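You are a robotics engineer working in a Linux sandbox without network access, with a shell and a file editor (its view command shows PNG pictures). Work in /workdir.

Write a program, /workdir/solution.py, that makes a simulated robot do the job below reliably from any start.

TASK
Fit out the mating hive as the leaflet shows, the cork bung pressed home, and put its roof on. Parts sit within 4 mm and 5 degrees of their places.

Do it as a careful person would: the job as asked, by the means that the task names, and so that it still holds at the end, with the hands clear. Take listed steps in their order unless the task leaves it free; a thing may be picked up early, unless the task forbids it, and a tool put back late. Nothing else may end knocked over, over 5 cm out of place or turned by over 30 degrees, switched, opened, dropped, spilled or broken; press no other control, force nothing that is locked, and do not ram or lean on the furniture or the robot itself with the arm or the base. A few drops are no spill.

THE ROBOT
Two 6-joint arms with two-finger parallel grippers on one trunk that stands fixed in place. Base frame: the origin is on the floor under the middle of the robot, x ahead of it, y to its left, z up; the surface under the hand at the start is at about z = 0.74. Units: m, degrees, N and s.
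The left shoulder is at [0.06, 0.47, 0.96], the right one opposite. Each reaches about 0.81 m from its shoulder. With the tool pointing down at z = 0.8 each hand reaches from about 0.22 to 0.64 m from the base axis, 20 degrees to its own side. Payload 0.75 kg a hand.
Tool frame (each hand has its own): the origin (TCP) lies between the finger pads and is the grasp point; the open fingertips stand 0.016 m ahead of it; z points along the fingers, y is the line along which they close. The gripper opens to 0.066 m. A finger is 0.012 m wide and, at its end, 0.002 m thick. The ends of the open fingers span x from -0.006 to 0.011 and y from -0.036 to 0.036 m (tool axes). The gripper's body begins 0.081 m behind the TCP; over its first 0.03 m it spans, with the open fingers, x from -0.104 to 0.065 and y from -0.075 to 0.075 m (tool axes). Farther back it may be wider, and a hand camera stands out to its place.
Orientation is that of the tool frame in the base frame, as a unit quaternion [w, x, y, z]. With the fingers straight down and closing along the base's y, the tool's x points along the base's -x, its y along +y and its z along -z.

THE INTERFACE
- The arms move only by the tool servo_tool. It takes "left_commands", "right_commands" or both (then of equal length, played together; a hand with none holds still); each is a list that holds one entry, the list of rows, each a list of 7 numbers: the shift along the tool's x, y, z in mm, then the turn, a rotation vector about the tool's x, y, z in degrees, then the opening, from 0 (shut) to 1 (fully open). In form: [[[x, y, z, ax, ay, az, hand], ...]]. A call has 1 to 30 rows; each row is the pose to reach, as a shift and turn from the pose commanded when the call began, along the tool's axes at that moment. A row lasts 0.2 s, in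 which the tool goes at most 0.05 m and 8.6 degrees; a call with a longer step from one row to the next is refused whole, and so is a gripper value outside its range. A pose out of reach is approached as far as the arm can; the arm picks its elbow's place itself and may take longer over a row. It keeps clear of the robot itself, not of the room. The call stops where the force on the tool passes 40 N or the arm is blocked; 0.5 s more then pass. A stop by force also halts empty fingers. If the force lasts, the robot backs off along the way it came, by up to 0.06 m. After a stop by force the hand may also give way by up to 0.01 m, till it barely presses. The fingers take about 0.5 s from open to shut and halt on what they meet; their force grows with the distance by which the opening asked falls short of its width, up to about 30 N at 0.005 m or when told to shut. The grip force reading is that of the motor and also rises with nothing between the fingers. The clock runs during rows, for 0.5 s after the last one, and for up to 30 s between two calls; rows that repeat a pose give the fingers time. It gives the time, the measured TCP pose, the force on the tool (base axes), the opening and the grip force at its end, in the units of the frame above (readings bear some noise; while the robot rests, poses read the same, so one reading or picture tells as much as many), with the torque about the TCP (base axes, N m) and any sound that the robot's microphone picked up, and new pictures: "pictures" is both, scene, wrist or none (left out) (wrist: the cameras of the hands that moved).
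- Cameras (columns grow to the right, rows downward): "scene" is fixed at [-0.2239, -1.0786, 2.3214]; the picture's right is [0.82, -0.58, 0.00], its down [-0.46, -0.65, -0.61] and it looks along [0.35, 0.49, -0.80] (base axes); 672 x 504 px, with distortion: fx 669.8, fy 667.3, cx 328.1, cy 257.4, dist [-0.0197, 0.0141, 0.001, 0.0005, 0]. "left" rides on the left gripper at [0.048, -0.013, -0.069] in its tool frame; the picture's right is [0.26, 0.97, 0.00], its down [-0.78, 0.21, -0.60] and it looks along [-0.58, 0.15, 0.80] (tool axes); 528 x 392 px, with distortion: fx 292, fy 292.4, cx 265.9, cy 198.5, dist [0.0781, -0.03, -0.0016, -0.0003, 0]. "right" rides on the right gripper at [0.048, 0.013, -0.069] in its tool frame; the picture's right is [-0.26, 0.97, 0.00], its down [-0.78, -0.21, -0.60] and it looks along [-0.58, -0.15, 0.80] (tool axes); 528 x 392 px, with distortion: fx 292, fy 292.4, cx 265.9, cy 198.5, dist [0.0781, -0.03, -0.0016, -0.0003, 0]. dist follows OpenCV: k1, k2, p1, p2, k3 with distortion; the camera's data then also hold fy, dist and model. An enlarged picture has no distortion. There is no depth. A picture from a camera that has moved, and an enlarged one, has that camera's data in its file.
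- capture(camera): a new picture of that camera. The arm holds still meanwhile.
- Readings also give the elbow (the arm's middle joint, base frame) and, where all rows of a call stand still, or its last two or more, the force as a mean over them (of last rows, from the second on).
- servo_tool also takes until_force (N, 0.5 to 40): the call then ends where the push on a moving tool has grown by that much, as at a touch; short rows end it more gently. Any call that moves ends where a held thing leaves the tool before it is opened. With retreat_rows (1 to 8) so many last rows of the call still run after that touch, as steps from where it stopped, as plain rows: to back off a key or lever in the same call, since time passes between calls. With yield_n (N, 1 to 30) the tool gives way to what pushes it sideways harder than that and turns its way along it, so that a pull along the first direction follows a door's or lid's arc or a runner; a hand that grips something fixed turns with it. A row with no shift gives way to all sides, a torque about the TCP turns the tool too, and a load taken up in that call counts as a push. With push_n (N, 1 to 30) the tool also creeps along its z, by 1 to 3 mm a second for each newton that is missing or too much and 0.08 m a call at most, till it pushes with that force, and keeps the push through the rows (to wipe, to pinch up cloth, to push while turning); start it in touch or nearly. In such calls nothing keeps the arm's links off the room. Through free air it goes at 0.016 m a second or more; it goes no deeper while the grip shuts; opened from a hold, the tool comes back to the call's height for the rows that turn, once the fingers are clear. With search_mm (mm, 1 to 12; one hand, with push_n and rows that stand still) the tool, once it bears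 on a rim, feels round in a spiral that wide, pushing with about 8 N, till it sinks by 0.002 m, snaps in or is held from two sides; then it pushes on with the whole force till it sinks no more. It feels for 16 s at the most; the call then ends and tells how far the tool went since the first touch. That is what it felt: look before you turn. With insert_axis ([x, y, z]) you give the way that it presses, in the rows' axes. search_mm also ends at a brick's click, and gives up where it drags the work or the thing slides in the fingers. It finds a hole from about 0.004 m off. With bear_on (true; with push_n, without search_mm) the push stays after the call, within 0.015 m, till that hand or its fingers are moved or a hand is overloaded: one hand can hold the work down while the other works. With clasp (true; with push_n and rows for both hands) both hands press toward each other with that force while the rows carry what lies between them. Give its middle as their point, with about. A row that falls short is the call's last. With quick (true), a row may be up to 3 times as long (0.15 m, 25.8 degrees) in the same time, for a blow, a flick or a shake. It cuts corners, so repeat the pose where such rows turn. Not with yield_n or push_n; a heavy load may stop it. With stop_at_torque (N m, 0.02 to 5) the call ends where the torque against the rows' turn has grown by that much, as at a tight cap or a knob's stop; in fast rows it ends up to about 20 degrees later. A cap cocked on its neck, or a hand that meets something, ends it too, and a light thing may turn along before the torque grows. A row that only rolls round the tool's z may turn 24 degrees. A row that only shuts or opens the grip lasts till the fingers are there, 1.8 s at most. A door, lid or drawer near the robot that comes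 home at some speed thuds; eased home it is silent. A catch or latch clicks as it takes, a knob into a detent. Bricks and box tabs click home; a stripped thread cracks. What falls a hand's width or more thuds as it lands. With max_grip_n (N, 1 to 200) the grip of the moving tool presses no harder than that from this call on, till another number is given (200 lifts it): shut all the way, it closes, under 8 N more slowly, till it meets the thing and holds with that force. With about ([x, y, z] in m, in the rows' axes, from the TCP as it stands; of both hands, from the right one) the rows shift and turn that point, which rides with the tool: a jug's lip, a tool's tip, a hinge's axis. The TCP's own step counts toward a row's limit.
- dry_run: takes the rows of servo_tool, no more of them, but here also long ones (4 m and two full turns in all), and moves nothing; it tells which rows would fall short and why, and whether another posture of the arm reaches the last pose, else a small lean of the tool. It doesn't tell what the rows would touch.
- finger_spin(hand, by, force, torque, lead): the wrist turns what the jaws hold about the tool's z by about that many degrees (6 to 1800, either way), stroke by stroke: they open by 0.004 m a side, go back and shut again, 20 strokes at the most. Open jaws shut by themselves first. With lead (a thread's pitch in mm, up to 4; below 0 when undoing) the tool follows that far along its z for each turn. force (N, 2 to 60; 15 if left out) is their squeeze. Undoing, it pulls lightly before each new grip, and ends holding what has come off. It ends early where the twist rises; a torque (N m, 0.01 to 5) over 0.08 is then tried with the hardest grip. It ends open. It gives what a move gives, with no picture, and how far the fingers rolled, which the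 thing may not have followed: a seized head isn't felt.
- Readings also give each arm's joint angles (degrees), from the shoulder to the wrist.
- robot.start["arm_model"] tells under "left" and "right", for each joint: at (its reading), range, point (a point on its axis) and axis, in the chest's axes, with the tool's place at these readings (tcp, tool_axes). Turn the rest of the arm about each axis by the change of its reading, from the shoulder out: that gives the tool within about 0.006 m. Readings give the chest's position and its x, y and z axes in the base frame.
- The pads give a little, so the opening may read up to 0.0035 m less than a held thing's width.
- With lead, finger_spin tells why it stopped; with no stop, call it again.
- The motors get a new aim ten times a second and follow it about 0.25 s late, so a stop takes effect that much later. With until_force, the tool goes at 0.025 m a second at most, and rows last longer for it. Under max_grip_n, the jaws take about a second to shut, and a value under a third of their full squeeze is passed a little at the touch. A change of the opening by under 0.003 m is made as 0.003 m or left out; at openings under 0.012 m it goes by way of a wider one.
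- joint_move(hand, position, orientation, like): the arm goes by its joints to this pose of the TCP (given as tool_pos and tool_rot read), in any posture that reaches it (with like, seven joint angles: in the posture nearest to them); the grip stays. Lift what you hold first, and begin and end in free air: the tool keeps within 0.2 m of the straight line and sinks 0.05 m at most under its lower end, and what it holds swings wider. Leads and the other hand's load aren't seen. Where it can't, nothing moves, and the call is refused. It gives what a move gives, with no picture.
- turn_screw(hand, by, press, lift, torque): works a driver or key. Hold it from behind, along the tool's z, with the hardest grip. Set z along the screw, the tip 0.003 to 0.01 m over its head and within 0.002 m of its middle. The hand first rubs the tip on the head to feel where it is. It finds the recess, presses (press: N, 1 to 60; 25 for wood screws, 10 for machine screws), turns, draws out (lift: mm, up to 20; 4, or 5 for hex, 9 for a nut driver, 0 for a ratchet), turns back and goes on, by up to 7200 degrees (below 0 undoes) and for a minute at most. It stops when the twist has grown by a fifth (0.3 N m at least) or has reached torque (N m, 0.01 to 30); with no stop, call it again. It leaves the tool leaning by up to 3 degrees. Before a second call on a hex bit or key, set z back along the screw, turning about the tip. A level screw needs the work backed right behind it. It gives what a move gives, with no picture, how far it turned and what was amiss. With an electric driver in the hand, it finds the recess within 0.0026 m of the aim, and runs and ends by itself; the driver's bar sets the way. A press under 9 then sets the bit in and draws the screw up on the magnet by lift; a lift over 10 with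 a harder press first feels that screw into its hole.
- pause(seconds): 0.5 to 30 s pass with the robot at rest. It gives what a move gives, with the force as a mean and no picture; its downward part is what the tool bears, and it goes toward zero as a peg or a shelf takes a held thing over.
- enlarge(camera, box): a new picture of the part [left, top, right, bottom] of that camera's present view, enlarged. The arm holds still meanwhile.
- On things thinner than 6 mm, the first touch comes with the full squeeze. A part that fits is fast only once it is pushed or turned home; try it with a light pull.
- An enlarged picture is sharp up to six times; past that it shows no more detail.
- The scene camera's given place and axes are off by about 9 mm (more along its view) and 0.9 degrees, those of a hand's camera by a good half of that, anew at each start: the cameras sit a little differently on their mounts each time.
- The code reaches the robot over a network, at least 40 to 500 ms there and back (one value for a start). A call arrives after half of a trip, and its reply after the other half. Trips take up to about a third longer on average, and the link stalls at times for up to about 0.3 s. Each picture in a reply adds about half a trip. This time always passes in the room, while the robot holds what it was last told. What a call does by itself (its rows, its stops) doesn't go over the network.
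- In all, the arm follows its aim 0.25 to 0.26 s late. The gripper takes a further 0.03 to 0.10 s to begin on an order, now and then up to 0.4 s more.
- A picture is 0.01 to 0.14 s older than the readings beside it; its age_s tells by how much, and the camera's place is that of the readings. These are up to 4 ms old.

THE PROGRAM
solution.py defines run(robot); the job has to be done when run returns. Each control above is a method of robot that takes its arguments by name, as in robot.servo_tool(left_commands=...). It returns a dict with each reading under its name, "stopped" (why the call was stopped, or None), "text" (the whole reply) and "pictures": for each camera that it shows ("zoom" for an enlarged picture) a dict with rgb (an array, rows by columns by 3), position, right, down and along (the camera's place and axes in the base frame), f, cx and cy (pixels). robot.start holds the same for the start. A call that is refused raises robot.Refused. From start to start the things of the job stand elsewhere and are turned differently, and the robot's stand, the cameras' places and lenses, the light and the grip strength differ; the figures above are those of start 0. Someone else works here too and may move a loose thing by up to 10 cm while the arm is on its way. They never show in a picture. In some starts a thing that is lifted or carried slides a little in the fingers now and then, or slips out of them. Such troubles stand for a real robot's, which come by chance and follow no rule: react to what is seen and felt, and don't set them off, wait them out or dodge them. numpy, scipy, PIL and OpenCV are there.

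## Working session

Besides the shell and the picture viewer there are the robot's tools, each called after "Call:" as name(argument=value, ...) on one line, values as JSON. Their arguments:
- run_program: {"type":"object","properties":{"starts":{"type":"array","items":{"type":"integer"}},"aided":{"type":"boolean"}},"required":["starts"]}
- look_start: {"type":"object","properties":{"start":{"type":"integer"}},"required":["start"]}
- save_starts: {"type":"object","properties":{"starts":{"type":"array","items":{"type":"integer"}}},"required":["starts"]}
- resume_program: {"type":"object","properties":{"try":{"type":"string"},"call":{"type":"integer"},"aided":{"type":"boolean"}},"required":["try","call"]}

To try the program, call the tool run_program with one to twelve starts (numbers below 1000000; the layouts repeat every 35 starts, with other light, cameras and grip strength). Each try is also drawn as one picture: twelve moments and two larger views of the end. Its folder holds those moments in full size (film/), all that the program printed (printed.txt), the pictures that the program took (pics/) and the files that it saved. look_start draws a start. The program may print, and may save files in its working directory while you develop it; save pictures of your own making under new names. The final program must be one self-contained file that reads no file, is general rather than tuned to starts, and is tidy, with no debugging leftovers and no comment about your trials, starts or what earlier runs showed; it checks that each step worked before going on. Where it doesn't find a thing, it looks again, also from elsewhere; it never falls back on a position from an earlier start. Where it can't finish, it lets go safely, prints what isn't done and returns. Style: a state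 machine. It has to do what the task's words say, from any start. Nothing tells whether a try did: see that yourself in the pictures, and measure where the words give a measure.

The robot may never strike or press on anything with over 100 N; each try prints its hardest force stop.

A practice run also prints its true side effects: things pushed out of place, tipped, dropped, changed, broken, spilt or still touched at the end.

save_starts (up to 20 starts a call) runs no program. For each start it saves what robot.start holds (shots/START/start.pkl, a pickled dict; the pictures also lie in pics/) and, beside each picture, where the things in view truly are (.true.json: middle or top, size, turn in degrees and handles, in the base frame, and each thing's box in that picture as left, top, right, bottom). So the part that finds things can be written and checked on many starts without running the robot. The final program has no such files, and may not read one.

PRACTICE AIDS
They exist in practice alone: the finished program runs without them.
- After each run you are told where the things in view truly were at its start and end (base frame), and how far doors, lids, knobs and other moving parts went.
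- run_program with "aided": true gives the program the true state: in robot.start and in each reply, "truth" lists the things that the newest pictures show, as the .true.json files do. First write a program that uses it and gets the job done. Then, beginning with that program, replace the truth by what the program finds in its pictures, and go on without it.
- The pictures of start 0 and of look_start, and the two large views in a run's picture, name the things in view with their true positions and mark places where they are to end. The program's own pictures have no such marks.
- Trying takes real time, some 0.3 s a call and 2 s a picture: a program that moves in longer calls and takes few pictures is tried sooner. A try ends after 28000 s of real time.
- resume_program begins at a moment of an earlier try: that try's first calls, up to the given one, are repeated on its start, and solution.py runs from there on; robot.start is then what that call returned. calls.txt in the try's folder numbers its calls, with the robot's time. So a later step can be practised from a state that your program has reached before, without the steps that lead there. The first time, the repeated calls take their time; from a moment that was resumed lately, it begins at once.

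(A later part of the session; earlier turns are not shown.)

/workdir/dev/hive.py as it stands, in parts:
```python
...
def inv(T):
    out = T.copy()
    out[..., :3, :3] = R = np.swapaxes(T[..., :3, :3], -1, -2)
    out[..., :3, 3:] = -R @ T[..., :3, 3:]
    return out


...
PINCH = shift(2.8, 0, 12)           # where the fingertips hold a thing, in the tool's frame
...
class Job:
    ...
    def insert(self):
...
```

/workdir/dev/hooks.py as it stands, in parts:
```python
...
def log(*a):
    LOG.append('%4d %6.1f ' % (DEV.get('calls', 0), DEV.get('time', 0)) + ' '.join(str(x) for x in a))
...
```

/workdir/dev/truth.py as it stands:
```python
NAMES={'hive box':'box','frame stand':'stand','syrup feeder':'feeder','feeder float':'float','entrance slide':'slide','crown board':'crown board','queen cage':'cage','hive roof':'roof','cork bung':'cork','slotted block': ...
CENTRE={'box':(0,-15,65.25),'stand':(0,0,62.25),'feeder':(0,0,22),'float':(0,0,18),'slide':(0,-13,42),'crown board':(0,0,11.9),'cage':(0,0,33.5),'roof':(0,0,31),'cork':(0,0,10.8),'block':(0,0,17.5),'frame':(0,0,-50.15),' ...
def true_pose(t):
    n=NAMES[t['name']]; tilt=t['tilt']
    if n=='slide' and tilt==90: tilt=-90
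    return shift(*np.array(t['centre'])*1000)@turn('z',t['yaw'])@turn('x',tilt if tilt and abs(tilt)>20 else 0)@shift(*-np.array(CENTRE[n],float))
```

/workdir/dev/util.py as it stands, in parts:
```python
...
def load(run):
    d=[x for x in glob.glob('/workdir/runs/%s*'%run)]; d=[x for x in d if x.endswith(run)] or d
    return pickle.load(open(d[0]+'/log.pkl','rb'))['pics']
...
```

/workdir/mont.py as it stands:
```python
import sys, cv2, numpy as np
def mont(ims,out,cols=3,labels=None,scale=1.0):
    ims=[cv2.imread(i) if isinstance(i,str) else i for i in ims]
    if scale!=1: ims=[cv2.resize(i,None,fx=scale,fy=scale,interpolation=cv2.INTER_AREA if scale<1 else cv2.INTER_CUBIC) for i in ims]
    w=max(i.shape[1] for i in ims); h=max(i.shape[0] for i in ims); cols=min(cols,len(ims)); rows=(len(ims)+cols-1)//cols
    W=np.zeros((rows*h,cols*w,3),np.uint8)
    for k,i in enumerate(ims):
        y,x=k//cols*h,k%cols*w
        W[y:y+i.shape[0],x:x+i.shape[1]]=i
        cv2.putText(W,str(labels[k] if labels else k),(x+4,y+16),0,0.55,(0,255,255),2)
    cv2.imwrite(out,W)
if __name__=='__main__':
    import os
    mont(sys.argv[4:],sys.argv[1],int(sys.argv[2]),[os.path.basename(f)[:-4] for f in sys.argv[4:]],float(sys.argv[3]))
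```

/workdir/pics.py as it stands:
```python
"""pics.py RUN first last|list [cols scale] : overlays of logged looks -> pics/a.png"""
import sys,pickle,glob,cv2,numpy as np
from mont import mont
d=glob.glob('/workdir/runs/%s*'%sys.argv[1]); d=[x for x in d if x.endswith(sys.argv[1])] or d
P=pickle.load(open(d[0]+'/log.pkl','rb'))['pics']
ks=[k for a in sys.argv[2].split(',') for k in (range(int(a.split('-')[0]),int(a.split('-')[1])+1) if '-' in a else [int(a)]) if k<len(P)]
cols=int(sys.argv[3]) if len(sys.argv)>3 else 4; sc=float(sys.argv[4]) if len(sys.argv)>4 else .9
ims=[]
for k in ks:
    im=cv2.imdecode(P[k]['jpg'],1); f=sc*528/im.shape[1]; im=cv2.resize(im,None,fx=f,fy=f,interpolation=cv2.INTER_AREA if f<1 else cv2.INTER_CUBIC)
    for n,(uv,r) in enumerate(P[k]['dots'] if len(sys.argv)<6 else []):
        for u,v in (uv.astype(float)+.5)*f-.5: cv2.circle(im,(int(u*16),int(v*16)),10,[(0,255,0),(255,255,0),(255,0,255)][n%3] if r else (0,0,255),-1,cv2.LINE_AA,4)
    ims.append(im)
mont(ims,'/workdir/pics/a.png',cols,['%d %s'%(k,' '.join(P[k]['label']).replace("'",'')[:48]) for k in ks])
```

Call:
run_program(starts=[3,5,7,10,43,53], aided=true)

```text
start 3: the program ran to its end; ended at 1064 s after 541 calls; force stops 0; side effects: none; picture: runs/013_start3/film.png
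truly, at the start (base frame, m): hive box middle [0.48, -0.016, 0.805], turned -88.0 degrees; comb frame middle [0.481, 0.292, 0.814], turned -92.0 degrees; comb frame middle [0.479, 0.242, 0.814], turned -92.0 degrees; comb frame middle [0.477, 0.192, 0.814], turned -92.0 degrees; queen excluder middle [0.475, 0.142, 0.809], turned -92.0 degrees; syrup feeder middle [0.321, -0.117, 0.762], turned -176.0 degrees; feeder float middle [0.472, -0.235, 0.758], turned -99.0 degrees; feeder float middle [0.373, -0.291, 0.758], turned -109.0 degrees; entrance slide middle [0.406, -0.365, 0.765], turned 5.0 degrees; crown board middle [0.451, 0.439, 0.752], turned -10.0 degrees; queen cage middle [0.638, -0.102, 0.773], turned 44.0 degrees; hive roof middle [0.617, -0.453, 0.771], turned -116.0 degrees; cork bung middle [0.584, -0.209, 0.751], turned -44.0 degrees; frame stand middle [0.478, 0.217, 0.802], turned -92.0 degrees; slotted block middle [0.372, -0.403, 0.757], turned -87.0 degrees
truly, at the end (base frame, m): hive box middle [0.48, -0.014, 0.805], turned -88.0 degrees; comb frame middle [0.493, 0.064, 0.814], turned -88.0 degrees; comb frame middle [0.494, 0.031, 0.814], turned -88.0 degrees; comb frame middle [0.495, -0.002, 0.814], turned -88.0 degrees; queen excluder middle [0.496, -0.036, 0.809], turned 92.0 degrees; syrup feeder middle [0.498, -0.08, 0.84], turned 92.0 degrees; feeder float middle [0.527, -0.078, 0.84], turned -89.0 degrees; feeder float middle [0.47, -0.081, 0.84], turned 137.0 degrees; entrance slide middle [0.33, -0.041, 0.744], turned 0.0 degrees; crown board middle [0.451, 0.439, 0.752], turned -10.0 degrees; hive roof middle [0.617, -0.453, 0.771], turned -116.0 degrees; slotted block middle [0.373, -0.403, 0.757], turned -87.0 degrees
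Not done: slide, crown board, cork, cage, roof (no way to move the slide).
fitted 7 calls 541 cpu 128

start 5: the program ran to its end; ended at 21 s after 16 calls; force stops 0; side effects: none; picture: runs/013_start5/film.png
truly, at the start (base frame, m): hive box middle [0.424, -0.165, 0.805], turned -90.0 degrees; comb frame middle [0.488, 0.164, 0.814], turned -82.0 degrees; comb frame middle [0.496, 0.114, 0.814], turned -82.0 degrees; comb frame middle [0.503, 0.065, 0.814], turned -82.0 degrees; queen excluder middle [0.51, 0.015, 0.809], turned -82.0 degrees; syrup feeder middle [0.367, -0.339, 0.762], turned -116.0 degrees; feeder float middle [0.311, -0.434, 0.758], turned -83.0 degrees; feeder float middle [0.52, -0.385, 0.758], turned -101.0 degrees; entrance slide middle [0.626, -0.328, 0.744], turned -150.0 degrees; crown board middle [0.546, 0.326, 0.752], turned 160.0 degrees; queen cage middle [0.379, -0.455, 0.773], turned -64.0 degrees; hive roof middle [0.614, -0.596, 0.771], turned 95.0 degrees; frame stand middle [0.499, 0.089, 0.802], turned -82.0 degrees; slotted block middle [0.355, -0.555, 0.757], turned -90.0 degrees
truly, at the end (base frame, m): hive box middle [0.424, -0.165, 0.805], turned -90.0 degrees; comb frame middle [0.488, 0.164, 0.814], turned -82.0 degrees; comb frame middle [0.496, 0.114, 0.814], turned -82.0 degrees; comb frame middle [0.503, 0.065, 0.814], turned -82.0 degrees; queen excluder middle [0.51, 0.015, 0.809], turned -82.0 degrees; syrup feeder middle [0.367, -0.339, 0.762], turned -116.0 degrees; feeder float middle [0.311, -0.434, 0.758], turned -83.0 degrees; feeder float middle [0.52, -0.385, 0.758], turned -101.0 degrees; entrance slide middle [0.626, -0.328, 0.744], turned -150.0 degrees;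 crown board middle [0.546, 0.326, 0.752], turned 160.0 degrees; queen cage middle [0.379, -0.455, 0.773], turned -64.0 degrees; hive roof middle [0.614, -0.596, 0.771], turned 95.0 degrees; slotted block middle [0.355, -0.555, 0.757], turned -90.0 degrees
Not done: feeder, float, float, excluder, frame, frame, frame, slide, crown board, cork, cage, roof (not found: cork).
fitted 0 calls 16 cpu 5

start 7: the program ran to its end; ended at 1107 s after 486 calls; force stops 0; side effects: none; picture: runs/013_start7/film.png
truly, at the start (base frame, m): hive box middle [0.617, -0.295, 0.805], turned 65.0 degrees; comb frame middle [0.465, 0.067, 0.814], turned -67.0 degrees; comb frame middle [0.485, 0.021, 0.814], turned -67.0 degrees; comb frame middle [0.505, -0.025, 0.814], turned -67.0 degrees; queen excluder middle [0.524, -0.071, 0.809], turned -67.0 degrees; syrup feeder middle [0.391, -0.47, 0.762], turned 55.0 degrees; feeder float middle [0.45, -0.242, 0.758], turned -165.0 degrees; feeder float middle [0.412, -0.767, 0.758], turned -75.0 degrees; entrance slide middle [0.317, -0.664, 0.744], turned -158.0 degrees; crown board middle [0.509, 0.299, 0.752], turned -7.0 degrees; queen cage middle [0.407, -0.564, 0.749], turned 6.0 degrees; hive roof middle [0.621, -0.666, 0.771], turned 166.0 degrees; cork bung middle [0.383, -0.156, 0.751], turned -89.0 degrees; frame stand middle [0.495, -0.002, 0.802], turned -67.0 degrees
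truly, at the end (base frame, m): hive box middle [0.435, -0.33, 0.805], turned 66.0 degrees; comb frame middle [0.39, -0.395, 0.814], turned -114.0 degrees; comb frame middle [0.403, -0.365, 0.814], turned -114.0 degrees; entrance slide middle [0.479, -0.399, 0.796], turned 66.0 degrees; crown board middle [0.422, -0.323, 0.877], turned 66.0 degrees; queen cage middle [0.407, -0.564, 0.749], turned 6.0 degrees; hive roof middle [0.621, -0.666, 0.771], turned 166.0 degrees; cork bung middle [0.45, -0.262, 0.876], turned 66.0 degrees; slotted block middle [0.41, -0.644, 0.757], turned -86.0 degrees
Not done: cage, roof (no way to move the cage).
fitted 10 calls 486 cpu 369

start 10: the program ran to its end; ended at 1055 s after 667 calls; force stops 1, the hardest at 40 N; side effects: none; picture: runs/013_start10/film.png
truly, at the start (base frame, m): hive box middle [0.607, -0.073, 0.805], turned 6.0 degrees; comb frame middle [0.504, 0.227, 0.814], turned -113.0 degrees; comb frame middle [0.484, 0.181, 0.814], turned -113.0 degrees; comb frame middle [0.465, 0.135, 0.814], turned -113.0 degrees; queen excluder middle [0.445, 0.089, 0.809], turned -113.0 degrees; syrup feeder middle [0.38, -0.219, 0.762], turned -84.0 degrees; feeder float middle [0.286, -0.301, 0.758], turned -87.0 degrees; feeder float middle [0.392, -0.302, 0.758], turned -80.0 degrees; entrance slide middle [0.419, -0.435, 0.744], turned 21.0 degrees; crown board middle [0.378, 0.421, 0.752], turned -157.0 degrees; queen cage middle [0.603, -0.223, 0.773], turned 54.0 degrees; hive roof middle [0.591, -0.468, 0.771], turned 81.0 degrees; cork bung middle [0.355, -0.13, 0.751], turned -45.0 degrees; frame stand middle [0.474, 0.158, 0.802], turned -113.0 degrees
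truly, at the end (base frame, m): hive box middle [0.424, -0.078, 0.805], turned 7.0 degrees; comb frame middle [0.345, -0.071, 0.814], turned -173.0 degrees; comb frame middle [0.379, -0.068, 0.814], turned -173.0 degrees; comb frame middle [0.411, -0.063, 0.814], turned -174.0 degrees; queen excluder middle [0.445, -0.06, 0.809], turned -173.0 degrees; syrup feeder middle [0.49, -0.054, 0.84], turned -173.0 degrees; feeder float middle [0.493, -0.079, 0.84], turned -136.0 degrees; feeder float middle [0.486, -0.027, 0.84], turned -174.0 degrees; entrance slide middle [0.41, -0.43, 0.744], turned 11.0 degrees; crown board middle [0.378, 0.421, 0.752], turned -157.0 degrees; queen cage middle [0.603, -0.223, 0.773], turned 54.0 degrees; hive roof middle [0.55, -0.525, 0.771], turned 77.0 degrees; cork bung middle [0.433, -0.558, 0.751], turned -10.0 degrees; slotted block middle [0.329, -0.469, 0.757], turned -103.0 degrees
Not done: slide, crown board, cork, cage, roof (no way to move the slide).
fitted 7 calls 667 cpu 200

start 43: the program ran to its end; ended at 747 s after 514 calls; force stops 0; side effects: none; picture: runs/013_start43/film.png
truly, at the start (base frame, m): hive box middle [0.478, -0.057, 0.805], turned -91.0 degrees; comb frame middle [0.49, 0.266, 0.814], turned -90.0 degrees; comb frame middle [0.49, 0.216, 0.814], turned -90.0 degrees; comb frame middle [0.49, 0.166, 0.814], turned -90.0 degrees; queen excluder middle [0.49, 0.116, 0.809], turned -90.0 degrees; syrup feeder middle [0.32, -0.25, 0.762], turned -112.0 degrees; feeder float middle [0.312, -0.37, 0.758], turned 134.0 degrees; feeder float middle [0.443, -0.401, 0.758], turned 24.0 degrees; entrance slide middle [0.319, -0.575, 0.753], turned -129.0 degrees; crown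 board middle [0.383, 0.382, 0.752], turned 3.0 degrees; queen cage middle [0.457, -0.512, 0.773], turned -120.0 degrees; hive roof middle [0.583, -0.352, 0.771], turned 85.0 degrees; cork bung middle [0.347, -0.04, 0.751], turned 79.0 degrees; frame stand middle [0.49, 0.191, 0.802], turned -90.0 degrees; slotted block middle [0.331, -0.465, 0.757], turned -92.0 degrees
truly, at the end (base frame, m): hive box middle [0.481, -0.062, 0.805], turned -89.0 degrees; comb frame middle [0.49, 0.266, 0.814], turned -90.0 degrees; comb frame middle [0.49, 0.216, 0.814], turned -90.0 degrees; comb frame middle [0.49, 0.166, 0.814], turned -90.0 degrees; queen excluder middle [0.491, 0.116, 0.809], turned -90.0 degrees; syrup feeder middle [0.499, -0.13, 0.84], turned 91.0 degrees; feeder float middle [0.472, -0.13, 0.84], turned 105.0 degrees; feeder float middle [0.527, -0.13, 0.84], turned -89.0 degrees; entrance slide middle [0.319, -0.575, 0.753], turned -129.0 degrees; crown board middle [0.383, 0.382, 0.752], turned 3.0 degrees; queen cage middle [0.457, -0.512, 0.773], turned -120.0 degrees; hive roof middle [0.583, -0.352, 0.771], turned 85.0 degrees; cork bung middle [0.347, -0.04, 0.751], turned 79.0 degrees; slotted block middle [0.331, -0.465, 0.757], turned -92.0 degrees
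Not done: excluder, frame, frame, frame, slide, crown board, cork, cage, roof (no way to move the excluder).
fitted 3 calls 514 cpu 143

start 53: the program ran to its end; ended at 599 s after 304 calls; force stops 0; side effects: none; picture: runs/013_start53/film.png
truly, at the start (base frame, m): hive box middle [0.529, -0.241, 0.805], turned -166.0 degrees; comb frame middle [0.462, 0.119, 0.814], turned -112.0 degrees; comb frame middle [0.444, 0.072, 0.814], turned -112.0 degrees; comb frame middle [0.425, 0.026, 0.814], turned -112.0 degrees; queen excluder middle [0.406, -0.02, 0.809], turned -112.0 degrees; syrup feeder middle [0.382, -0.4, 0.762], turned -94.0 degrees; feeder float middle [0.317, -0.207, 0.758], turned -162.0 degrees; feeder float middle [0.294, -0.519, 0.758], turned -19.0 degrees; entrance slide middle [0.324, -0.723, 0.744], turned -108.0 degrees; crown board middle [0.417, 0.349, 0.752], turned 16.0 degrees; queen cage middle [0.268, -0.616, 0.773], turned -5.0 degrees; hive roof middle [0.548, -0.588, 0.771], turned -80.0 degrees; cork bung middle [0.364, -0.115, 0.751], turned 167.0 degrees; frame stand middle [0.434, 0.049, 0.802], turned -112.0 degrees
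truly, at the end (base frame, m): hive box middle [0.476, -0.364, 0.805], turned -167.0 degrees; comb frame middle [0.462, 0.119, 0.814], turned -112.0 degrees; comb frame middle [0.444, 0.072, 0.814], turned -112.0 degrees; comb frame middle [0.49, -0.376, 0.814], turned -167.0 degrees; queen excluder middle [0.456, -0.383, 0.809], turned -167.0 degrees; syrup feeder middle [0.413, -0.394, 0.84], turned 13.0 degrees; feeder float middle [0.404, -0.366, 0.84], turned 74.0 degrees; feeder float middle [0.419, -0.42, 0.84], turned 13.0 degrees; entrance slide middle [0.324, -0.723, 0.744], turned -108.0 degrees; crown board middle [0.417, 0.349, 0.752], turned 16.0 degrees; queen cage middle [0.268, -0.616, 0.773], turned -5.0 degrees; hive roof middle [0.548, -0.588, 0.771], turned -80.0 degrees; cork bung middle [0.364, -0.115, 0.751], turned 167.0 degrees; slotted block middle [0.355, -0.605, 0.757], turned -90.0 degrees
Not done: frame, frame, slide, crown board, cork, cage, roof (not found: frame).
fitted 5 calls 304 cpu 143
```

```bash
cd /workdir && cat > lg.sh <<'EOF'
#!/bin/bash
# lg.sh RUN [from to] : key events
grep -v "^ *[0-9]* *[0-9.]*   \(  settle\|  swing\|  jaws\|pic\)" runs/$1/log.txt | grep -v "STAGE None\|== reach\|== grasp\|== carry\|== release" | awk -v a=${2:-0} -v b=${3:-99999} '$1>=a && $1<=b' | uniq | cut -c1-${W:-170}
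EOF
cat > ll.sh <<'EOF'
#!/bin/bash
awk -v a=$2 -v b=$3 '$1>=a && $1<=b' runs/$1/log.txt | cut -c1-${W:-170}
EOF
chmod +x lg.sh ll.sh; ./lg.sh 013_start43 | head -90
```

```text
   1    0.0 calibrate left True 0.78/2 [ 0.1 -4.3  3.4  0.1  0.1 -0.1] 
   2    0.0 calibrate right True 0.71/3 [ 0.5  1.   9.7 -0.   0.2 -0.2] 
   7    9.5 unknown []
  13    9.5 PLAN feeder 0.0 R0>box 
  24   32.9   in hand [ 0.9 -3.   1.3 -1.6 -0.  -0.4] 
  27   48.5 == insert feeder 
  36   58.2   lower 40.5 True at [ 2.5 -1.  41.7 -0.1 -0.6  0. ] 
  37   60.1   lower -1.5 False at [ 6.2 -1.  29.9 -0.9 -0.9  0.2] 
  39   60.1 == recover feeder Lost(feeder)
  40   64.1 == seek feeder 
  42   65.8 PLAN feeder 0.0 R26>box 
  44   71.8 == insert feeder 
  58   87.4   lower 40.5 True at [ 1.6 -0.7 42.1 -0.1 -0.5  0.3] 
  60   91.4   lower -1.5 True at [ 3.  -0.3  1.8 -0.  -0.9  0.1] 
  66   98.0 RELEASED feeder off [-0.6 -0.4  0.2  0.1  0.1 -0. ] 
  66   98.0 PLAN float 0.2 R12>feeder 
  83  125.4   in hand [ 1.8 -2.1 -3.4  0.6  0.5  0.1] 
  83  125.4 PLAN float 1.7 R12>feeder 
  85  133.5 == insert float 
 103  153.7   lower 33.0 True at [-0.1  0.1 34.5  0.2 -0.1  0.1] 
 105  157.2   lower -1.5 True at [ 0.   1.1  0.6  0.3 -0.1 -0.4] 
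 111  163.7 RELEASED float off [ 0.8  1.9  0.3  0.1 -0.1 -0. ] 
 111  163.7 PLAN float 0.2 R12>feeder 
 120  180.0   in hand [ 0.8 -2.4 -0.9  0.8 -0.6  0. ] 
 122  186.5 == insert float 
 128  193.4   lower 33.0 True at [ 0.4  1.3 31.3  0.2  0.1 -0.1] 
 130  196.9   lower -1.5 True at [ 1.3 -1.6  0.3 -0.1 -0.1 -0.2] 
 136  203.4 RELEASED float off [ 0.3 -1.5  0.4 -0.1  0.1 -0. ] 
 136  203.4 PLAN excluder 10.7 L35>air R24>box (3.5s)
 136  203.4 PLAN excluder 10.7 L35>air R24>box (3.4s)
 146  229.5   in hand [-1.1 -0.   0.4  0.1 -0.6 -0.2] 
 149  242.4   in hand [-1.1 -0.1  0.4 -0.  -0.4 -0.5] 
 158  253.9   in hand [ 2.6 -2.9 -1.5 -1.1 -2.1 -0.2] 
 158  253.9 PLAN excluder 4.9 R26>box 
 162  278.0 == insert excluder 
 181  299.4   lower 103.0 True at [ -0.   -0.3 104.1  -0.3  -0.3  -0.1] 
 182  300.8   lower 99.5 True at [  0.2  -0.2 101.2  -0.4  -0.2   0. ] 
 194  313.8   lower 86.5 True at [ 1.5  0.2 87.9  0.1 -0.1  0. ] 
 196  318.3   lower 24.5 True at [ 0.1 -1.3 25.9 -0.2 -0.4 -0.1] 
 204  327.0   lower 11.5 True at [ 0.6  0.1 12.5  0.1 -0.1 -0.3] 
 205  328.5   lower -1.5 False at [ 2.  -0.8  4.6 -0.4 -0.4 -0. ] 
 215  339.3   lower 11.5 True at [ 0.1 -0.2 11.1  0.1 -0.2 -0.1] 
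 216  340.9   lower -1.5 False at [ 2.  -0.8  5.7 -0.5 -0.4  0. ] 
 230  355.3   lower 11.5 True at [ 1.1  0.  11.4 -0.   0.1 -0.2] 
 231  356.9   lower -1.5 False at [ 2.7 -1.   5.1 -0.6 -0.3  0.1] 
 240  366.3   lower 11.5 True at [-1.2 -0.  10.6 -0.1  0.1  0.1] 
 241  367.9   lower -1.5 False at [ 0.8 -1.1  6.5 -0.9 -0.2  0.1] 
 252  379.8   lower 11.5 True at [-0.7  1.2 11.4 -0.2 -0.1 -0. ] 
 253  381.3   lower -1.5 False at [ 1.5 -1.   7.1 -0.7 -0.5  0.1] 
 263  392.3   lower 11.5 False at [ 0.5 -1.4 19.5 -0.6 -0.3 -0. ] 
 274  404.4   lower 11.5 True at [-0.7 -0.9 11.6 -0.1 -0.  -0. ] 
 275  405.9   lower -1.5 False at [ 2.  -1.3  8.  -0.6 -0.4  0.4] 
 277  405.9 == recover excluder Stuck('the excluder does not go in')
 278  410.3 PLAN excluder 5.2 R30>box 
 281  427.4 == insert excluder 
 297  445.6   lower 103.0 True at [ -1.6  -1.3 103.3  -0.1   0.1  -0.4] 
 298  447.0   lower 99.5 True at [ 0.2  0.3 98.8  0.   0.1  0.1] 
 303  452.6   lower 86.5 True at [-0.9 -1.  86.8 -0.  -0.1 -0.4] 
 305  456.9   lower 24.5 True at [ 0.1 -0.6 25.2  0.   0.  -0.3] 
 313  465.6   lower 11.5 False at [ 1.1 -1.1 18.9 -0.5 -0.4 -0. ] 
 323  476.6   lower 11.5 True at [ 1.  -1.3 13.4 -0.2 -0.1 -0.1] 
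 324  478.2   lower -1.5 False at [ 2.4 -1.9  7.6 -0.7 -0.7 -0.2] 
 333  488.2   lower 11.5 True at [ 2.3 -0.7 12.1 -0.2 -0.1  0. ] 
 334  489.8   lower -1.5 False at [ 3.  -2.3  8.1 -0.8 -0.6  0.2] 
 341  496.9   lower 11.5 True at [ 0.3 -0.7 12.6 -0.2  0.   0.4] 
 342  498.5   lower -1.5 False at [ 2.2 -1.7  9.5 -0.8 -0.5  0.1] 
 350  506.9   lower 11.5 True at [ 0.6 -0.2 11.8 -0.1 -0.2  0.2] 
 351  508.4   lower -1.5 False at [ 2.4 -1.9  9.8 -0.9 -0.6  0.3] 
 361  519.2   lower 11.5 True at [-0.1 -1.  12.   0.1 -0.3 -0.1] 
 362  520.8   lower -1.5 False at [ 2.1 -1.7  9.8 -0.4 -0.7  0.1] 
 370  529.0   lower 11.5 True at [ 0.4 -0.1 12.8 -0.1  0.1  0.1] 
 371  530.6   lower -1.5 False at [ 2.4 -1.7 10.9 -1.  -0.5  0.3] 
 373  530.6 == recover excluder Stuck('the excluder does not go in')
 374  534.3 PLAN excluder 5.3 R35>box 
 377  549.5 == insert excluder 
 387  560.4   lower 103.0 True at [  0.3  -0.2 103.3  -0.1  -0.2  -0.3] 
 388  561.8   lower 99.5 True at [ 0.3 -0.6 99.3 -0.1 -0.3  0.1] 
 395  569.4   lower 86.5 True at [ 0.7 -0.5 86.7 -0.   0.2  0. ] 
 397  573.8   lower 24.5 True at [ 0.3 -1.  26.  -0.2  0.3  0. ] 
 402  579.0   lower 11.5 True at [ 0.  -0.  12.3 -0.1 -0.2 -0.2] 
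 403  580.5   lower -1.5 False at [ 2.  -1.2 11.9 -0.9 -0.4  0.1] 
 413  591.0   lower 11.5 True at [ 0.6 -0.4 14.1 -0.2 -0.2  0. ] 
 414  592.7   lower -1.5 False at [ 1.9 -2.3 15.  -1.5 -0.6  0.4] 
 422  600.7   lower 11.5 False at [ 0.7 -1.4 15.6 -0.4 -0.4 -0.2] 
 433  612.8   lower 11.5 False at [-0.2 -0.7 16.7 -0.2 -0.4 -0. ] 
 440  620.2   lower 11.5 False at [ 1.  -0.6 16.6 -0.4 -0.   0.3] 
 449  630.0   lower 11.5 False at [ 0.3 -1.9 17.1 -0.5 -0.3  0.3] 
 456  637.4   lower 11.5 False at [ 1.  -1.4 18.9 -0.7 -0.2  0.3] 
 458  637.4 == recover excluder Stuck('the excluder does not go in')
 460  644.2 PLAN excluder inf NONE 
```

```bash
cd /workdir && ./ll.sh 013_start43 25 40; ./ll.sh 013_start43 150 160;  ./ll.sh 013_start43 194 222
```

```text
  26   43.4     swing right off [-0.2  0.3  0.2 -0.2  0.   0. ] 
  27   48.5     swing left off [ 0.1  0.   0.1  0.3 -0.1  0.4] 
  27   48.5 == insert feeder 
  29   51.0     settle right miss 0.8 
  30   51.0   pic 9 left box True 0.67/2 0.66/1 len 3073 moved [-2.2  8.1  9.6  0.8 -0.7  0.4] vs truth [ 2.  -0.1  0.2] tilt 0/0
  30   51.0   pic 9 left feeder True 0.63/4 0.62/2 len 1143 moved [ 1.7  3.5 -2.3 -0.5 -1.2 -0.4] vs truth [1.1 1.7 0.2] tilt 1/1
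  31   51.0   pic 10 right box True 0.76/2 0.77/0 len 338 moved [-1.1  0.1  0.9 -0.   0.2 -0.2] vs truth [ 2.  -0.1  0.2] tilt 0/0
  31   51.0   pic 10 right feeder True 0.58/5 0.61/0 len 669 moved [ 0.1 -0.3  0.8  0.1 -0.2  0. ] vs truth [-0.1  0.8 -0.1] tilt 1/2
  33   55.2     settle right miss 0.8 
  33   55.2     settle right miss 0.8 
  34   55.2   pic 11 left box True 0.66/1 0.66/1 len 1887 moved [ 0.1  0.1  0.1  0.1 -0.1  0.1] vs truth [ 2.  -0.1  0.2] tilt 0/0
  34   55.2   pic 11 left feeder True 0.65/4 0.64/0 len 1135 moved [ 0.2 -0.4 -0.1 -0.2  0.2 -0. ] vs truth [ 0.9  1.1 -0.6] tilt 1/0
  35   55.2   pic 12 right box True 0.72/1 0.71/0 len 334 moved [-0.  -0.3 -0.  -0.1  0.  -0. ] vs truth [ 2.  -0.1  0.3] tilt 0/0
  35   55.2   pic 12 right feeder True 0.54/2 0.59/0 len 669 moved [ 0.1 -0.  -0.1 -0.  -0.1  0.1] vs truth [ 0.1  0.9 -0.8] tilt 1/0
  35   55.2     settle right miss 0.6 
  36   58.2   lower 40.5 True at [ 2.5 -1.  41.7 -0.1 -0.6  0. ] 
  37   60.1   lower -1.5 False at [ 6.2 -1.  29.9 -0.9 -0.9  0.2] 
  38   60.1   pic 13 left box True 0.64/1 0.64/0 len 2145 moved [ 0.1  0.   0.1  0.   0.  -0. ] vs truth [ 2.  -0.1  0.2] tilt 0/0
  38   60.1   pic 13 left feeder False 0.33/6 0.44/5 len 1140 moved [0. 0. 0. 0. 0. 0.] vs truth [ 1.7  2.2 -3.7] tilt 27/1
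  39   60.1   pic 14 right box True 0.46/2 0.47/1 len 280 moved [ 0.7  0.  -0.2 -0.  -0.1 -0. ] vs truth [ 2.  -0.1  0.3] tilt 0/0
  39   60.1   pic 14 right feeder False 0.07/2 0.37/12 len 669 moved [0. 0. 0. 0. 0. 0.] vs truth [ 1.1  2.3 -4.2] tilt 27/1
  39   60.1 == recover feeder Lost(feeder)
  40   64.1 == seek feeder 
 150  245.7     swing right off [ 0.2  0.5 -0.3 -0.2  0.2  0.5] 
 151  245.7   pic 42 right excluder True 0.85/3 0.85/1 len 277 moved [ 0.1 -0.7 -1.1 -0.5 -0.9 -0.4] vs truth [-2.1  1.6 -1.9] tilt 1/1
 151  245.7 == grasp excluder 
 153  247.6   pic 43 right excluder True 0.74/2 0.75/3 len 277 moved [-0.1 -0.3 -0.2 -0.1 -0.4 -0. ] vs truth [-2.7  1.7 -1.9] tilt 1/2
 153  247.6     settle right miss 0.9 
 154  249.6     settle right miss 0.7 
 155  250.8     jaws right 0 -> 15.2 force 32.5 
 156  251.9     jaws left 25 -> 25.2 force 0.0 
 158  253.9   pic 44 right excluder True 0.49/8 0.73/9 len 366 moved [ 3.  -1.9  1.5  2.1  1.1 -0.2] vs truth [-0.   1.3 -2. ] tilt 0/2
 158  253.9   in hand [ 2.6 -2.9 -1.5 -1.1 -2.1 -0.2] 
 158  253.9 PLAN excluder 4.9 R26>box 
 158  253.9 == carry excluder 
 159  259.9     swing left off [ 0.1  0.1  0.4 -0.1  0.1 -0.4] 
 194  313.8   lower 86.5 True at [ 1.5  0.2 87.9  0.1 -0.1  0. ] 
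 196  318.3   lower 24.5 True at [ 0.1 -1.3 25.9 -0.2 -0.4 -0.1] 
 197  319.4     settle right miss 0.6 
 198  319.4   pic 53 left box True 0.72/2 0.72/1 len 1951 moved [-0.   0.   0.2 -0.  -0.   0. ] vs truth [ 1.3 -0.3  0.2] tilt 0/0
 198  319.4   pic 53 left excluder True 0.66/6 0.66/0 len 529 moved [-0.3  0.2  0.2  0.2  0.1  0.2] vs truth [ 1.4  0.4 -0.4] tilt 1/0
 199  319.4   pic 54 right box True 0.59/4 0.58/4 len 624 moved [-0.   0.1  0.2  0.   0.1 -0.1] vs truth [ 1.3 -0.3  0.2] tilt 0/0
 199  319.4   pic 54 right excluder True 0.71/2 0.70/0 len 293 moved [ 0. -0.  0.  0. -0.  0.] vs truth [ 1.  -0.9 -0.8] tilt 1/0
 203  325.4     settle right miss 0.5 
 204  327.0   lower 11.5 True at [ 0.6  0.1 12.5  0.1 -0.1 -0.3] 
 205  328.5   lower -1.5 False at [ 2.  -0.8  4.6 -0.4 -0.4 -0. ] 
 206  328.5   pic 55 left box True 0.71/1 0.71/0 len 1829 moved [-0.1  0.1 -0.   0.  -0.   0. ] vs truth [ 1.3 -0.3  0.2] tilt 0/0
 206  328.5   pic 55 left excluder True 0.61/4 0.62/7 len 444 moved [-0.3 -0.5 -0.   1.   0.6 -0.1] vs truth [ 1.8  1.1 -0.4] tilt 1/1
 207  328.5   pic 56 right box True 0.70/1 0.70/0 len 580 moved [ 0.1  0.3  0.1  0.   0.1 -0. ] vs truth [ 1.3 -0.3  0.2] tilt 0/0
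 207  328.5   pic 56 right excluder True 0.72/1 0.72/0 len 293 moved [ 0.1  0.1  0.2 -0.  -0.1  0.1] vs truth [ 1.6 -0.  -0.8] tilt 1/1
 209  332.6     settle right miss 0.7 
 210  332.6   pic 57 left box True 0.72/6 0.72/0 len 1983 moved [ 0.3 -0.6  0.2 -0.  -0.  -0. ] vs truth [2.3 0.7 0.2] tilt 0/0
 210  332.6   pic 57 left excluder True 0.64/3 0.64/1 len 526 moved [-0.2  0.2  0.1 -0.3  0.  -0. ] vs truth [ 1.8  1.4 -0.2] tilt 0/0
 211  332.6   pic 58 right box True 0.60/7 0.67/4 len 653 moved [ 0.7 -0.4 -0.2 -0.1 -0.   0. ] vs truth [2.3 0.7 0.2] tilt 0/0
 211  332.6   pic 58 right excluder True 0.71/1 0.70/0 len 291 moved [ 0.  -0.   0.  -0.  -0.1  0. ] vs truth [ 2.  -0.2 -0.6] tilt 0/1
 214  337.7     settle right miss 0.5 
 215  339.3   lower 11.5 True at [ 0.1 -0.2 11.1  0.1 -0.2 -0.1] 
 216  340.9   lower -1.5 False at [ 2.  -0.8  5.7 -0.5 -0.4  0. ] 
 217  340.9   pic 59 left box True 0.71/1 0.71/0 len 1880 moved [-0.   0.  -0.1  0.   0.   0. ] vs truth [2.3 0.7 0.2] tilt 0/0
 217  340.9   pic 59 left excluder True 0.58/1 0.58/0 len 472 moved [ 0.2 -0.4 -0.3  0.2 -0.3  0.1] vs truth [ 2.6  2.3 -0.7] tilt 0/1
 218  340.9   pic 60 right box True 0.70/0 0.70/0 len 597 moved [-0.  -0.   0.1  0.   0.  -0. ] vs truth [2.3 0.7 0.2] tilt 0/0
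 218  340.9   pic 60 right excluder True 0.70/8 0.75/6 len 326 moved [-0.2  0.2  0.   0.1  0.5 -0.3] vs truth [ 2.2  0.4 -0.3] tilt 0/0
 220  344.8     settle right miss 1.6 
 221  344.8   pic 61 left box True 0.71/2 0.71/0 len 2009 moved [ 0.1 -0.3  0.1 -0.  -0.   0. ] vs truth [2.3 0.7 0.2] tilt 0/0
 221  344.8   pic 61 left excluder True 0.65/5 0.66/0 len 521 moved [-0.2  0.2 -0.1  0.1  0.2  0.1] vs truth [ 2.4  1.2 -0.2] tilt 0/0
 222  344.8   pic 62 right box True 0.59/3 0.65/6 len 596 moved [ 0.3 -0.3 -0.1 -0.   0.  -0. ] vs truth [2.3 0.7 0.2] tilt 0/0
 222  344.8   pic 62 right excluder True 0.71/1 0.70/0 len 291 moved [ 0.1 -0.   0.1  0.  -0.   0. ] vs truth [2.3 0.2 0.2] tilt 0/0
```

```bash
cd /workdir && python3 pics.py 013_start43 11,13,14,53,55,56,59,60 4 0.9
```

```text
(no output)
```

View /workdir/pics/a.png

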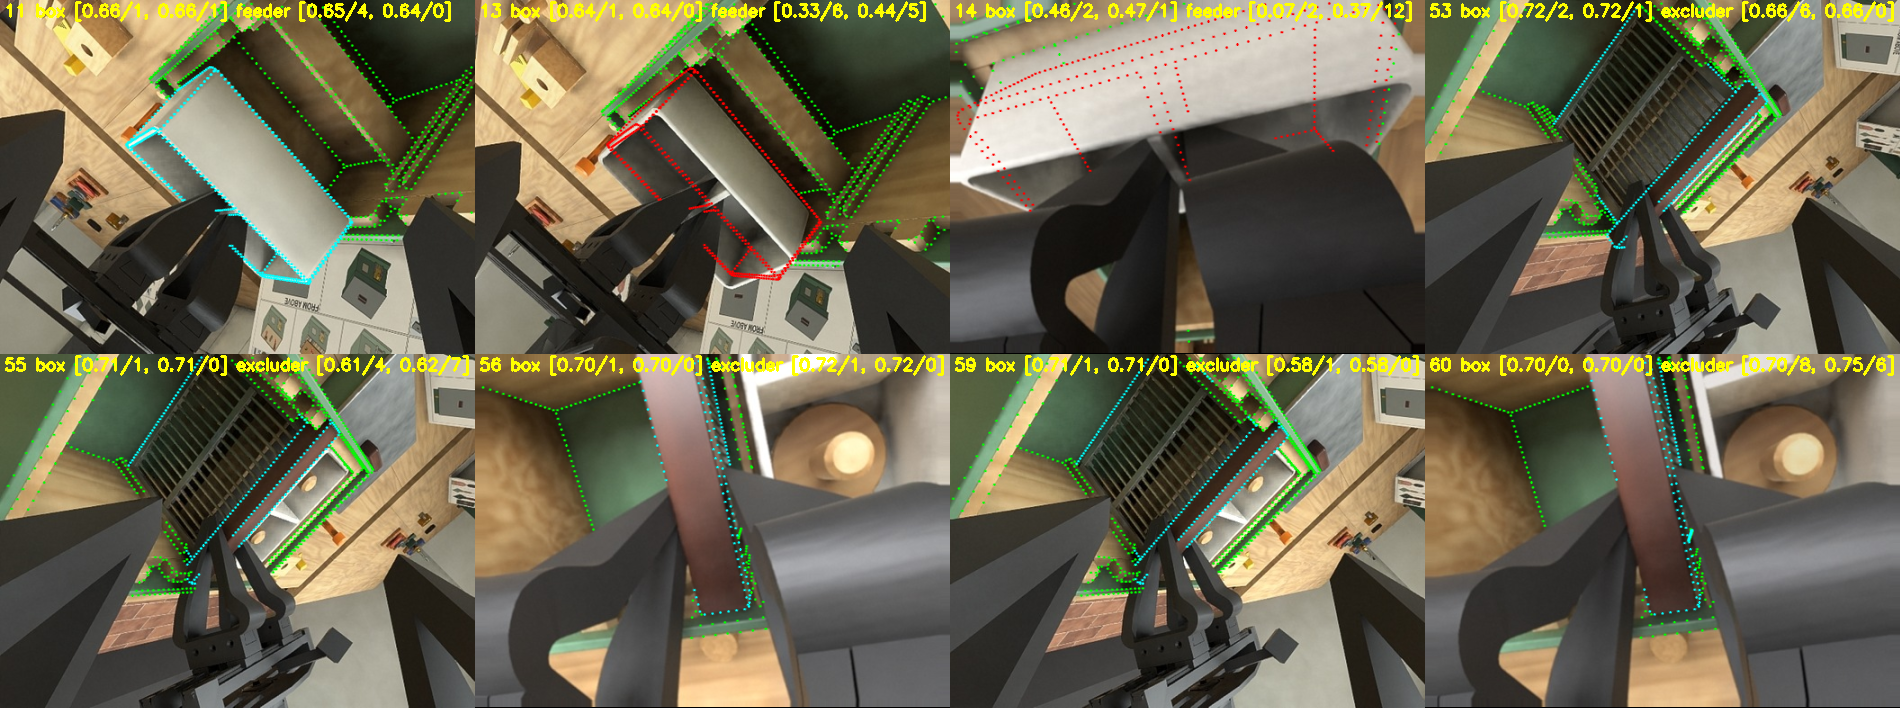

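```bash
cd /workdir && cat > /tmp/q.py <<'EOF'
import sys; sys.path.insert(0,'/workdir/dev')
from util import *
P=load('013_start43')
for k in (53,55,59,100,140):
    f=P[k]['fits'][-1]; O=dict(f['others']); B=O['box']
    print(k,P[k]['call'],f['name'],[a[0] for a in f['arms']])
    T=inv(B)@f['arms'][1][2]; print('   pinch in box',(T@PINCH)[:3,3],'z',T[:3,2],'x',T[:3,0], 'thing',(inv(B)@f['C']@f['after'])[:3,3])
EOF
python3 /tmp/q.py; python3 pics.py 013_start43 55,139,140,141 2 1.7 raw; ls runs/013_start43/film; sed -n '203,206p' runs/013_start43/calls.txt | cut -c1-400
```

```text
53 198 excluder [array([-35.09,  39.06,  66.06, -44.35,  47.58, 141.29]), array([  51.19,   34.43,   78.11,  -24.95,   51.99, -115.49])]
   pinch in box [ 25.71 -27.25 138.71] z [-0.04  0.42 -0.91] x [0.01 0.91 0.42] thing [ 23.11  -0.56 146.09]
55 206 excluder [array([-35.11,  39.14,  66.05, -44.36,  47.57, 141.29]), array([  51.22,   36.09,   79.04,  -26.06,   49.1 , -113.8 ])]
   pinch in box [ 23.7  -25.78 120.37] z [-0.04  0.43 -0.9 ] x [0.01 0.9  0.43] thing [ 21.19   1.39 128.02]
59 217 excluder [array([-35.09,  39.2 ,  66.04, -44.37,  47.6 , 141.32]), array([  51.3 ,   35.53,   80.32,  -26.95,   47.69, -112.78])]
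   pinch in box [ 23.44 -26.11 120.51] z [-0.05  0.44 -0.9 ] x [0.02 0.9  0.44] thing [ 20.88   1.26 128.8 ]
100 336 excluder [array([-34.81,  39.63,  65.17, -44.71,  48.22, 140.88]), array([  51.58,   33.27,   86.24,  -34.27,   40.41, -105.71])]
   pinch in box [ 24.18 -25.38 121.5 ] z [-0.09  0.51 -0.85] x [0.03 0.86 0.51] thing [ 21.88   1.56 131.11]
140 438 excluder [array([-34.7 ,  40.67,  63.79, -47.89,  62.39,  48.77]), array([ 53.35,  30.16,  94.08, -54.33,  34.05, -85.34])]
   pinch in box [ 26.51 -27.62 133.85] z [-0.12  0.65 -0.75] x [0.08 0.76 0.64] thing [ 24.14  -1.73 144.88]
00_0s.png
01_27s.png
02_66s.png
03_89s.png
04_121s.png
05_173s.png
06_237s.png
07_330s.png
08_410s.png
09_508s.png
10_705s.png
11_747s.png
203 325.4 s servo_tool
204 327.0 s servo_tool
205 328.5 s servo_tool
206 328.6 s enlarge
```

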